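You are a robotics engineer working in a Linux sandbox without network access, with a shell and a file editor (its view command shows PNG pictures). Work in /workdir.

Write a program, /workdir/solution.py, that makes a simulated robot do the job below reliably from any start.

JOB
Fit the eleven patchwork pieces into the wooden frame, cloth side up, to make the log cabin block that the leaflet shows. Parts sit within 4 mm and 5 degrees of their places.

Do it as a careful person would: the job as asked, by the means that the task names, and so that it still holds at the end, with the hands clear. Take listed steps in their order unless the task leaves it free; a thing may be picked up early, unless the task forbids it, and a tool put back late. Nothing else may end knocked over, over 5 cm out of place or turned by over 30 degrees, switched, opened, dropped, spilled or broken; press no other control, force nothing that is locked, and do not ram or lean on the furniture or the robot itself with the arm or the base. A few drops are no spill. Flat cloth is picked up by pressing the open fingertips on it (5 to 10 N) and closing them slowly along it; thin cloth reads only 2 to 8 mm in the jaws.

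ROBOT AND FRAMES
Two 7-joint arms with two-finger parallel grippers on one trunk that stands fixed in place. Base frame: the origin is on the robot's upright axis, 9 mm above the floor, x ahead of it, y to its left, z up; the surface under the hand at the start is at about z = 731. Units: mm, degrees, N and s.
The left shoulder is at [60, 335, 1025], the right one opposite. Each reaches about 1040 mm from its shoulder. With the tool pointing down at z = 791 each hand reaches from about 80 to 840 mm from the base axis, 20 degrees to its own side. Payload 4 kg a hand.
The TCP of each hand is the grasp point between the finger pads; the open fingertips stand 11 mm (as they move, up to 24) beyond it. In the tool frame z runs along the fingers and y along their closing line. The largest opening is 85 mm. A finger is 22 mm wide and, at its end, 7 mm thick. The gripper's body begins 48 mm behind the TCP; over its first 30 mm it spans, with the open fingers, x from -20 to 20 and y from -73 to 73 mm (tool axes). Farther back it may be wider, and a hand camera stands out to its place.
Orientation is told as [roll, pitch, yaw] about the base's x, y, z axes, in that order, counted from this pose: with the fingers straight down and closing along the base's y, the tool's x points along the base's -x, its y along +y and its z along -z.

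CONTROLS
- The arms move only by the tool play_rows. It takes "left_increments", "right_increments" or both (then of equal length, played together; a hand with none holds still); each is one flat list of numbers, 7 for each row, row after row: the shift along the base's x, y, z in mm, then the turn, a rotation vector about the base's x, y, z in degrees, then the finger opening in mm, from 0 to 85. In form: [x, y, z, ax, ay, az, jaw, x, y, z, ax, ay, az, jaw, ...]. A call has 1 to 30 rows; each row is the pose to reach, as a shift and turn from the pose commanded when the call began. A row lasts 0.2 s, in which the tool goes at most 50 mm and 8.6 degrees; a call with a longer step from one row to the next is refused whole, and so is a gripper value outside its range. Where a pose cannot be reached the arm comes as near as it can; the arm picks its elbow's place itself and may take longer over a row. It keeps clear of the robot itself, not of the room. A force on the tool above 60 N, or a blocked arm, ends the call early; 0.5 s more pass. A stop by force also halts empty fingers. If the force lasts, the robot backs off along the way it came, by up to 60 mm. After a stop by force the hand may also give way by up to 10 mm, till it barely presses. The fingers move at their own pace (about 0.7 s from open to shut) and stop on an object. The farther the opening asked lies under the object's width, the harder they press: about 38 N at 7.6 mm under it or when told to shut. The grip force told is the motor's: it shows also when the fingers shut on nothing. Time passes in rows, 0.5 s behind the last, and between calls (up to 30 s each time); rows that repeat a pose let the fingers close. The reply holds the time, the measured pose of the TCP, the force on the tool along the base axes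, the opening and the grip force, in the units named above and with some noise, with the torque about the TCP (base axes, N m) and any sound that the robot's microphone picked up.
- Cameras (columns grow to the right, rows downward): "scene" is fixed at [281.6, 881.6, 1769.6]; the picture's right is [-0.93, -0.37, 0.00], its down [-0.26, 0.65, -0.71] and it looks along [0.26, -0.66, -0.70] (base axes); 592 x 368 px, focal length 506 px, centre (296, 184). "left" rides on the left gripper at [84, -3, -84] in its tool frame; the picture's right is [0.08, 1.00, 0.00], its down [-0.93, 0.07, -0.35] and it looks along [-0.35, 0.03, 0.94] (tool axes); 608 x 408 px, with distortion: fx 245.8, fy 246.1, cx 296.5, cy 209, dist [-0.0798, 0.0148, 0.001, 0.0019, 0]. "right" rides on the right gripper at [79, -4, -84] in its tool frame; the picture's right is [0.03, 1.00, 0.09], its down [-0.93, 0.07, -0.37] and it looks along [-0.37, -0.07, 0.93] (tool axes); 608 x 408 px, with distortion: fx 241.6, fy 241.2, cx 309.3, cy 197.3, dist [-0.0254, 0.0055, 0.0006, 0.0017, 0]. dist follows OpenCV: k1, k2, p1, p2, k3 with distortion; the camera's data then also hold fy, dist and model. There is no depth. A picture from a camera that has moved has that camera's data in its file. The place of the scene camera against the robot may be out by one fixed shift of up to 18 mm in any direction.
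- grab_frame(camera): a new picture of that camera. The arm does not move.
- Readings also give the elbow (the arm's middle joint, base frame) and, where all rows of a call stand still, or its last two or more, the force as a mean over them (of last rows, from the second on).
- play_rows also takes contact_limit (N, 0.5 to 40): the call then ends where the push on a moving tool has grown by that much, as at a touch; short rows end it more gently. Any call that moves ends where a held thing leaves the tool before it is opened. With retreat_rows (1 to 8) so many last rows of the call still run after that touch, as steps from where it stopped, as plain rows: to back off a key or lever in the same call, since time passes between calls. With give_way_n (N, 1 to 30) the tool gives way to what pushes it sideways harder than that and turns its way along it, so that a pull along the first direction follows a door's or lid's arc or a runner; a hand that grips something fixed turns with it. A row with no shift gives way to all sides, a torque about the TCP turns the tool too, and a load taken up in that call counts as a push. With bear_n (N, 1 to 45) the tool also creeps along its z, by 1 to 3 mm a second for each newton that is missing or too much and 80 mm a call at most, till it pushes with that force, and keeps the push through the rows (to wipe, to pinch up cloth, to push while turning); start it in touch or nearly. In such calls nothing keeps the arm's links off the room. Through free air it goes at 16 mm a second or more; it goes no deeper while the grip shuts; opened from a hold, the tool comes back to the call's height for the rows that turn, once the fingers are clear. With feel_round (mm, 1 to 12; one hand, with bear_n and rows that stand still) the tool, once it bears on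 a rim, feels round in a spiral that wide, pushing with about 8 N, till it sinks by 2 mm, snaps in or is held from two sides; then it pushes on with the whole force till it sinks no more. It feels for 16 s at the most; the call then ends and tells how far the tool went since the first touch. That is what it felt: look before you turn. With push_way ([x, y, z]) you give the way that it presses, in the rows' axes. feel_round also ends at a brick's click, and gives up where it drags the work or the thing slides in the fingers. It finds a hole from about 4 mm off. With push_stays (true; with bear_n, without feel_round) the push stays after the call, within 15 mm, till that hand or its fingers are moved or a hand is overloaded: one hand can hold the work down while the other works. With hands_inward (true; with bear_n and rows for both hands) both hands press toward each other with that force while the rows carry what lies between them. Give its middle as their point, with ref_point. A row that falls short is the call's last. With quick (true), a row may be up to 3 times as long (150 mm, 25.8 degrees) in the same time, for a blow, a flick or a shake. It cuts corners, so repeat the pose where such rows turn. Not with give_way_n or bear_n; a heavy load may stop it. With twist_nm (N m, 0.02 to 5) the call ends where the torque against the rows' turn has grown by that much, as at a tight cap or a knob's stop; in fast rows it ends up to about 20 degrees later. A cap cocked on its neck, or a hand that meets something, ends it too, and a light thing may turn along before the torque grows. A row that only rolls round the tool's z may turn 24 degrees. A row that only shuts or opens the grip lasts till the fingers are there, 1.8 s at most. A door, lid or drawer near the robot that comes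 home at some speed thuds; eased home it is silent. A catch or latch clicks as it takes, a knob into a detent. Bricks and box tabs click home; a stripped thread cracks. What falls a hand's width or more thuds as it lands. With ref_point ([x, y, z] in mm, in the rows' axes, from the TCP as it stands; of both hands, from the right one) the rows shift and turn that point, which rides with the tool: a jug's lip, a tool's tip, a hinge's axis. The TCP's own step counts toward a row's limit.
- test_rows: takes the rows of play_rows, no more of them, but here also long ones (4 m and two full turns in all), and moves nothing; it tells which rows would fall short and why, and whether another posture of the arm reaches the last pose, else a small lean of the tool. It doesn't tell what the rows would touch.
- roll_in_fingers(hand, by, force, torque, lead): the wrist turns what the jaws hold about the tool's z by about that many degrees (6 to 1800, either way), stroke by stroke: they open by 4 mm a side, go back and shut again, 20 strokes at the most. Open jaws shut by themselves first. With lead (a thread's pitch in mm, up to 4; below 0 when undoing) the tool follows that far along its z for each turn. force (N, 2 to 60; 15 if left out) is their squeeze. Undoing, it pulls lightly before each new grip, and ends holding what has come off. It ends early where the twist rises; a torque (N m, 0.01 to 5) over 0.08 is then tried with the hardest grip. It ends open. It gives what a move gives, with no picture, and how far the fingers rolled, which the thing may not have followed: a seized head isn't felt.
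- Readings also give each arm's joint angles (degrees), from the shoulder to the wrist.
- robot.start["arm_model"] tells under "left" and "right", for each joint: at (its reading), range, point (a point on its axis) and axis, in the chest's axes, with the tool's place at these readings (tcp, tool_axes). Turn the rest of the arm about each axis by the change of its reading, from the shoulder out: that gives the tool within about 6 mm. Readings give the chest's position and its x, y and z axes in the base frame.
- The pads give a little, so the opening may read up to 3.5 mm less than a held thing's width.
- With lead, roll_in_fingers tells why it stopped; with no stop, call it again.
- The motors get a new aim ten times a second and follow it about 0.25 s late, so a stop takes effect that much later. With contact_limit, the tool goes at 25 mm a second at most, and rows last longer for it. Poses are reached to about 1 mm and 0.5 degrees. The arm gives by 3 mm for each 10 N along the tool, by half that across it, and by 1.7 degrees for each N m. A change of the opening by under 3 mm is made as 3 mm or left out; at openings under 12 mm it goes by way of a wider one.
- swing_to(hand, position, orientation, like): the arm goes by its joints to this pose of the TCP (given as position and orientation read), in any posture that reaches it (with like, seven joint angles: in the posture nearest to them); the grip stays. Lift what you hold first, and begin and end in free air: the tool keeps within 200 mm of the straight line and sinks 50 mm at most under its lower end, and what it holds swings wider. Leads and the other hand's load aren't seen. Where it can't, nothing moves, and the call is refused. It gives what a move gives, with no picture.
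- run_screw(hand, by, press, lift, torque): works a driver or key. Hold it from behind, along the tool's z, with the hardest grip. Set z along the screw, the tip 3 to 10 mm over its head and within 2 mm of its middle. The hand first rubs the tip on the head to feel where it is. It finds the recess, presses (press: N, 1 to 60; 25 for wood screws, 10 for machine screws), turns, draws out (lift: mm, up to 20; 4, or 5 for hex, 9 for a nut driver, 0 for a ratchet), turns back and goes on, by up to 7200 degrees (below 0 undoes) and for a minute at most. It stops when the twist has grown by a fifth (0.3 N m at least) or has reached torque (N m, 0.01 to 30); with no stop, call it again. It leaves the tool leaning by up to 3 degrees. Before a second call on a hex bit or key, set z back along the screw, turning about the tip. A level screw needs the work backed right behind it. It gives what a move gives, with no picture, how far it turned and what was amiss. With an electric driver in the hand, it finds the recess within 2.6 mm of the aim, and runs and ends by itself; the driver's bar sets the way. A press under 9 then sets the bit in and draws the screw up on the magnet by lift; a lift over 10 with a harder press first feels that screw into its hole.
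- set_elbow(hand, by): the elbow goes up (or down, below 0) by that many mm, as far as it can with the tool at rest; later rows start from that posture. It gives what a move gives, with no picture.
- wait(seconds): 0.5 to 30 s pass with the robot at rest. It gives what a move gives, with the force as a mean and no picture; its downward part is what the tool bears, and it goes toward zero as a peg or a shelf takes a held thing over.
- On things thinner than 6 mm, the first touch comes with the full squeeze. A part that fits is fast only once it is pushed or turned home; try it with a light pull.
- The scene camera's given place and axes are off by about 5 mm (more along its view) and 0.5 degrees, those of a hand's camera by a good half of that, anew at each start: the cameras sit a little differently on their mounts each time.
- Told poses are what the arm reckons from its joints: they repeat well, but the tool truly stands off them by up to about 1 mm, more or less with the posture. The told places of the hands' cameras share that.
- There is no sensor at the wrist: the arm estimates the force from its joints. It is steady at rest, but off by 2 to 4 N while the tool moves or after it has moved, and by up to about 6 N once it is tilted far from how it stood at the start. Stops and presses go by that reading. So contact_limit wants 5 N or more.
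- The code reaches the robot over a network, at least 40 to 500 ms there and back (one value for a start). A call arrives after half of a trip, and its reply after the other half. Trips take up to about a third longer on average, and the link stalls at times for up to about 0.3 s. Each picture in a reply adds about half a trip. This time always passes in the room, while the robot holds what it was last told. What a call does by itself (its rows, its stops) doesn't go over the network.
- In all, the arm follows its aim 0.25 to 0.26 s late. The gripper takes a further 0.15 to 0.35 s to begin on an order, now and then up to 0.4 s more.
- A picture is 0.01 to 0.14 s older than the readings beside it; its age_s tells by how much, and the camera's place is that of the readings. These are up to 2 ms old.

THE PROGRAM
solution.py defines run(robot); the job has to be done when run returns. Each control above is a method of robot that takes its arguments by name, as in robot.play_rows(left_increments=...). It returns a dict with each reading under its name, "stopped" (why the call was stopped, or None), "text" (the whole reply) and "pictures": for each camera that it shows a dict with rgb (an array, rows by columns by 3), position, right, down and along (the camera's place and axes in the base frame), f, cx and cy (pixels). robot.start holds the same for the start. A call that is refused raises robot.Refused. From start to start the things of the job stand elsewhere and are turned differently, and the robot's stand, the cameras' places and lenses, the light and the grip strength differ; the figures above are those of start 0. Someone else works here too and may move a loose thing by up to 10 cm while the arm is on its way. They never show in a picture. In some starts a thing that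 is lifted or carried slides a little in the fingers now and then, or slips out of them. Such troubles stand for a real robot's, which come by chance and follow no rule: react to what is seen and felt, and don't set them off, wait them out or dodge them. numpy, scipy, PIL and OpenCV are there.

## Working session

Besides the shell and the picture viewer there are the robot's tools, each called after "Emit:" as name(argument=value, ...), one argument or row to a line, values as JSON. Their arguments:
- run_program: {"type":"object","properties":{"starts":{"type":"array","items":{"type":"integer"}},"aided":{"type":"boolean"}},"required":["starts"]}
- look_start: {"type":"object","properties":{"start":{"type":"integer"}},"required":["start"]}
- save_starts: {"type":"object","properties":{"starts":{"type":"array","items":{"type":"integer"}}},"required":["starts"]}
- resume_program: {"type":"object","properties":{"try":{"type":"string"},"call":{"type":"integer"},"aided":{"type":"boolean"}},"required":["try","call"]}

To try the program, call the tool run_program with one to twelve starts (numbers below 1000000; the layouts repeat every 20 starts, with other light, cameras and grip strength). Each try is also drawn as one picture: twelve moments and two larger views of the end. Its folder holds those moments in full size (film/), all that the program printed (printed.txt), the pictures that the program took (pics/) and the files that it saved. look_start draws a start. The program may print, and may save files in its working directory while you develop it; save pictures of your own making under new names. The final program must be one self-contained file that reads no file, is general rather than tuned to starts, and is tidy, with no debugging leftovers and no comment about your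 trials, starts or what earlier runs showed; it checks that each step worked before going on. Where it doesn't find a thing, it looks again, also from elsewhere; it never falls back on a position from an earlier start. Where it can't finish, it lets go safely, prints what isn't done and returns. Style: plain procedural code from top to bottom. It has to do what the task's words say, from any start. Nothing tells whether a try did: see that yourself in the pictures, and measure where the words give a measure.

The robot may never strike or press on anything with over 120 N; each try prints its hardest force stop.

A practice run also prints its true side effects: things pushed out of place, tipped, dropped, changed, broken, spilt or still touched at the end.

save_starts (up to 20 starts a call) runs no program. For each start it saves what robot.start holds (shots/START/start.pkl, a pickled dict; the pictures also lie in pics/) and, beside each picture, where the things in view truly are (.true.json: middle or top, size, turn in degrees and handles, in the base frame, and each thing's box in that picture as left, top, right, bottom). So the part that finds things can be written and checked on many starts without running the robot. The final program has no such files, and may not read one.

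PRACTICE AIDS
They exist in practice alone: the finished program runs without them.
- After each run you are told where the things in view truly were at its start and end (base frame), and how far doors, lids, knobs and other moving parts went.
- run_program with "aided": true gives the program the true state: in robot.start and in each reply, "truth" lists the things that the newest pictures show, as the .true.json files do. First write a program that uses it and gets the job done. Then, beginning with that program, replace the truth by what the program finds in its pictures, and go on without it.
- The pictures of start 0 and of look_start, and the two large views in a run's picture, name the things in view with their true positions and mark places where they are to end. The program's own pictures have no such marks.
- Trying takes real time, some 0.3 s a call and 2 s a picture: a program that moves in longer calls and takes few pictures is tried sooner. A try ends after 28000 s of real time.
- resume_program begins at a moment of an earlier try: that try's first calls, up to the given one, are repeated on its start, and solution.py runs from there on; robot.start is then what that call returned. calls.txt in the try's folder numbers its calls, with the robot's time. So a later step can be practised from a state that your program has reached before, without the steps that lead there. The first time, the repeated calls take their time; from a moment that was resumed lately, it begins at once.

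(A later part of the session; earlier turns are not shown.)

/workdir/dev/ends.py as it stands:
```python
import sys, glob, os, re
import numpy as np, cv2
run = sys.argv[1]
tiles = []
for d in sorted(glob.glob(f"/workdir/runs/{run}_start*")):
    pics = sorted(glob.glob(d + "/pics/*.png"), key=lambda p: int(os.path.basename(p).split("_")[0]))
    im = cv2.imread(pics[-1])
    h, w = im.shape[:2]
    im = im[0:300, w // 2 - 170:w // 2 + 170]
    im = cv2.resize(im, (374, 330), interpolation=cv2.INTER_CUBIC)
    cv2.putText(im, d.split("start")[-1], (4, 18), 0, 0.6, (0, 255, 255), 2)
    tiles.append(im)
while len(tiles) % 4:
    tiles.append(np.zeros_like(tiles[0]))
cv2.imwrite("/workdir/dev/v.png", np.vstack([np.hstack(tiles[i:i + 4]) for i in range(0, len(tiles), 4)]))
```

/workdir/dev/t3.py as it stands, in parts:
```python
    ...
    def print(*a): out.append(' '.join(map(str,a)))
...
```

```bash
cd /workdir && python3 dev/ends.py 033 && python3 - <<'EOF'
import numpy as np
ideal = np.array([(.5,.5),(.5,-.5),(-.5,0),(0,1.5),(1.5,.5),(.5,-1.5),(-1.5,0),(0,2.5),(2.5,.5),(.5,-2.5),(-2.5,0)])
D = {
4102:((718,-84),"734 -74 -100 727 -105 -11 699 -83 79 724 -38 -11 766 -80 -101 722 -136 169 669 -75 79 730 -7 -11 797 -85 -101 716 -166 169 638 -70 79"),
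5223:((625,3),"639 21 -178 641 -12 2 607 5 91 622 53 1 673 20 91 641 -45 1 576 2 91 624 85 -179 706 21 -89 642 -77 1 544 2 -89"),
6344:((710,113),"722 130 98 726 97 8 693 110 -82 704 158 8 753 132 98 730 67 8 663 105 98 700 187 -172 783 137 -82 734 38 -172 634 101 -82"),
7467:((669,68),"680 83 1 681 51 -179 649 67 91 667 116 1 715 83 91 681 20 -179 618 67 -89 665 148 1 746 85 91 682 -11 1 587 68 91"),
8590:((648,-11),"661 4 -177 664 -26 94 632 -12 -87 646 34 -177 692 5 -87 666 -57 -177 603 -14 -87 644 64 3 723 8 -87 667 -86 -177 573 -15 93"),
9611:((633,-75),"650 -56 92 651 -92 1 616 -73 91 632 -21 1 686 -56 -89 652 -125 -179 583 -75 -89 633 13 -179 721 -54 -89 654 -159 1 549 -75 -89"),
10733:((664,-12),"678 5 3 679 -30 -177 646 -14 -87 663 36 3 713 4 93 683 -62 3 614 -16 -87 659 68 -177 745 7 -87 683 -94 -177 582 -17 93"),
11855:((651,13),"663 28 94 666 -3 -86 633 10 94 648 60 -176 696 31 -86 668 -34 -176 603 8 -86 643 91 -176 727 34 94 671 -64 4 572 7 -86"),
12977:((681,-64),"701 -50 -95 697 -84 -4 664 -62 86 686 -13 -4 735 -50 -94 696 -117 176 631 -60 86 689 20 176 768 -54 86 692 -150 176 598 -58 -94"),
14098:((684,-22),"697 -2 -175 699 -35 -174 666 -20 -84 678 31 -174 731 2 -85 704 -66 6 634 -24 96 674 63 6 763 6 -85 707 -98 -174 601 -26 -84"),
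15200:((687,-59),"704 -43 -6 702 -75 84 671 -55 -96 692 -8 -6 738 -47 -96 698 -107 174 639 -51 84 696 24 174 770 -49 84 695 -139 -6 607 -48 84"),
16326:((668,-59),"684 -45 177 683 -78 177 650 -59 87 670 -8 -3 720 -45 86 681 -111 -3 617 -55 -93 674 25 -3 753 -47 87 680 -144 -3 584 -55 -93"),
}
q = ideal @ [1, 1j]
for s, (frame, t) in D.items():
    a = np.array(t.split(), float).reshape(-1, 3); p = a[:, :2] @ [1, 1j]
    (k, c) = np.linalg.lstsq(np.stack([q, np.ones(11)], 1), p, rcond=None)[0]
    yaw = np.degrees(np.angle(k)); e = np.abs(p - k * q - c)
    print(s, f"worst {e.max():.1f} mm {np.abs((a[:,2]-yaw+45)%90-45).max():.1f} deg; block {abs(c-complex(*frame)):.1f} mm from the frame's first middle")
EOF
cmp solution.py runs/033_start16326/solution.py && echo "solution.py is the file that ran"; grep -cE "DBG|dbg|truth|open\(|imwrite|pickle" solution.py
```

```text
4102 worst 1.4 mm 1.2 deg; block 3.1 mm from the frame's first middle
5223 worst 1.8 mm 1.1 deg; block 1.1 mm from the frame's first middle
6344 worst 1.5 mm 0.7 deg; block 1.8 mm from the frame's first middle
7467 worst 1.8 mm 0.9 deg; block 3.3 mm from the frame's first middle
8590 worst 1.3 mm 1.1 deg; block 0.6 mm from the frame's first middle
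9611 worst 1.8 mm 0.8 deg; block 1.9 mm from the frame's first middle
10733 worst 1.8 mm 0.5 deg; block 1.6 mm from the frame's first middle
11855 worst 2.0 mm 0.1 deg; block 1.7 mm from the frame's first middle
12977 worst 1.6 mm 0.5 deg; block 1.2 mm from the frame's first middle
14098 worst 2.1 mm 0.5 deg; block 3.5 mm from the frame's first middle
15200 worst 1.3 mm 0.2 deg; block 2.2 mm from the frame's first middle
16326 worst 2.1 mm 0.6 deg; block 0.5 mm from the frame's first middle
solution.py is the file that ran
0
```

View /workdir/dev/v.png

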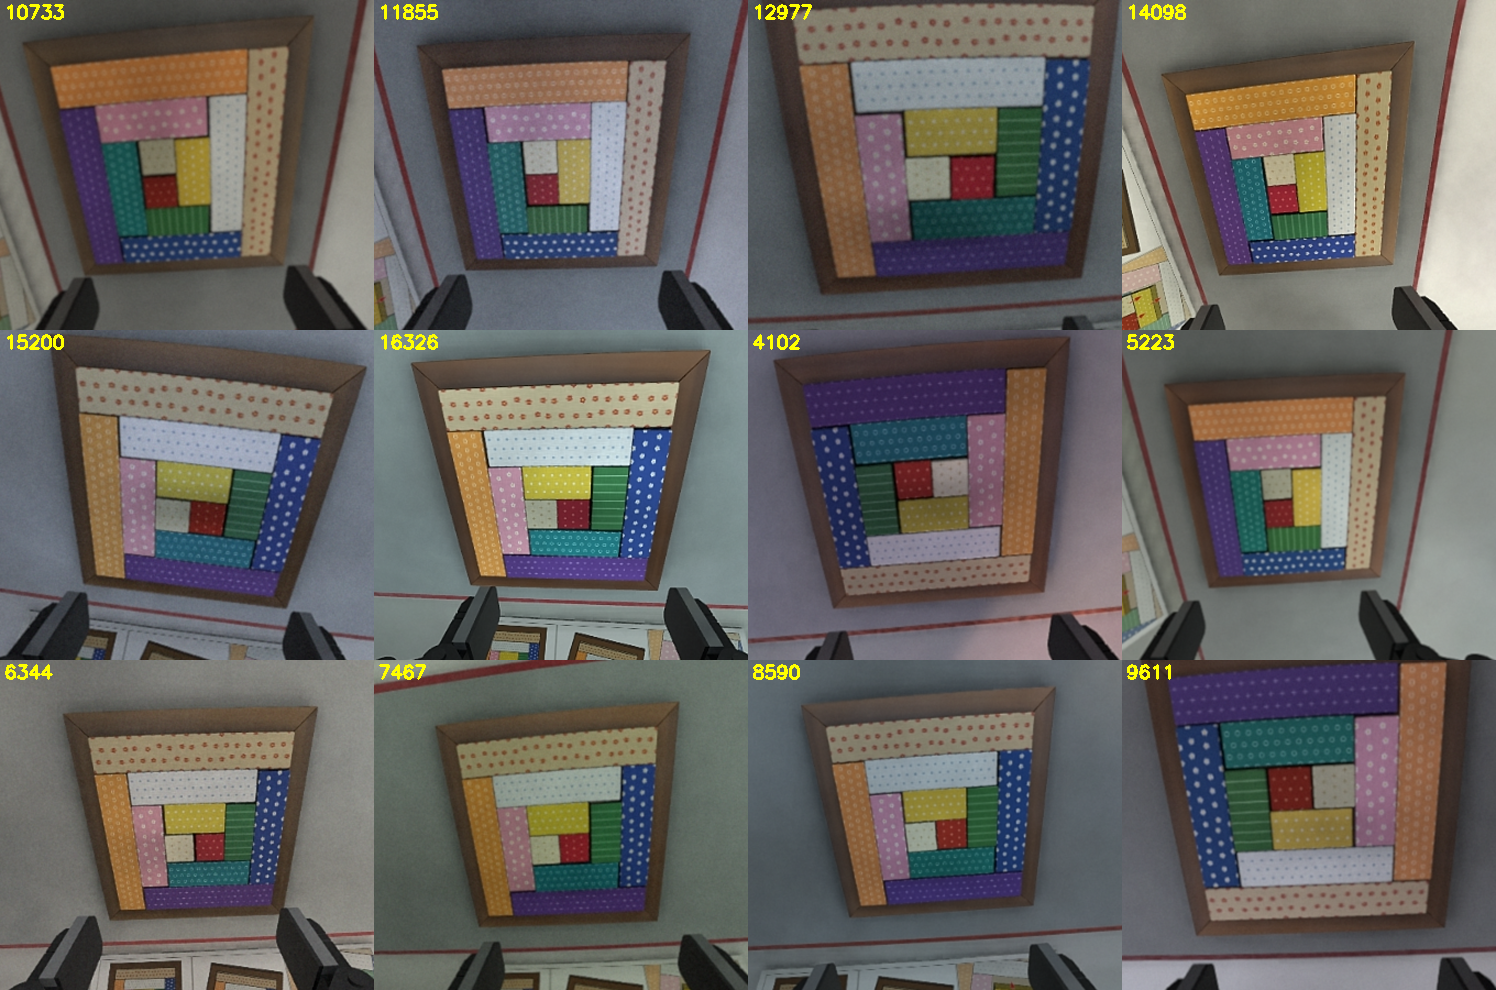

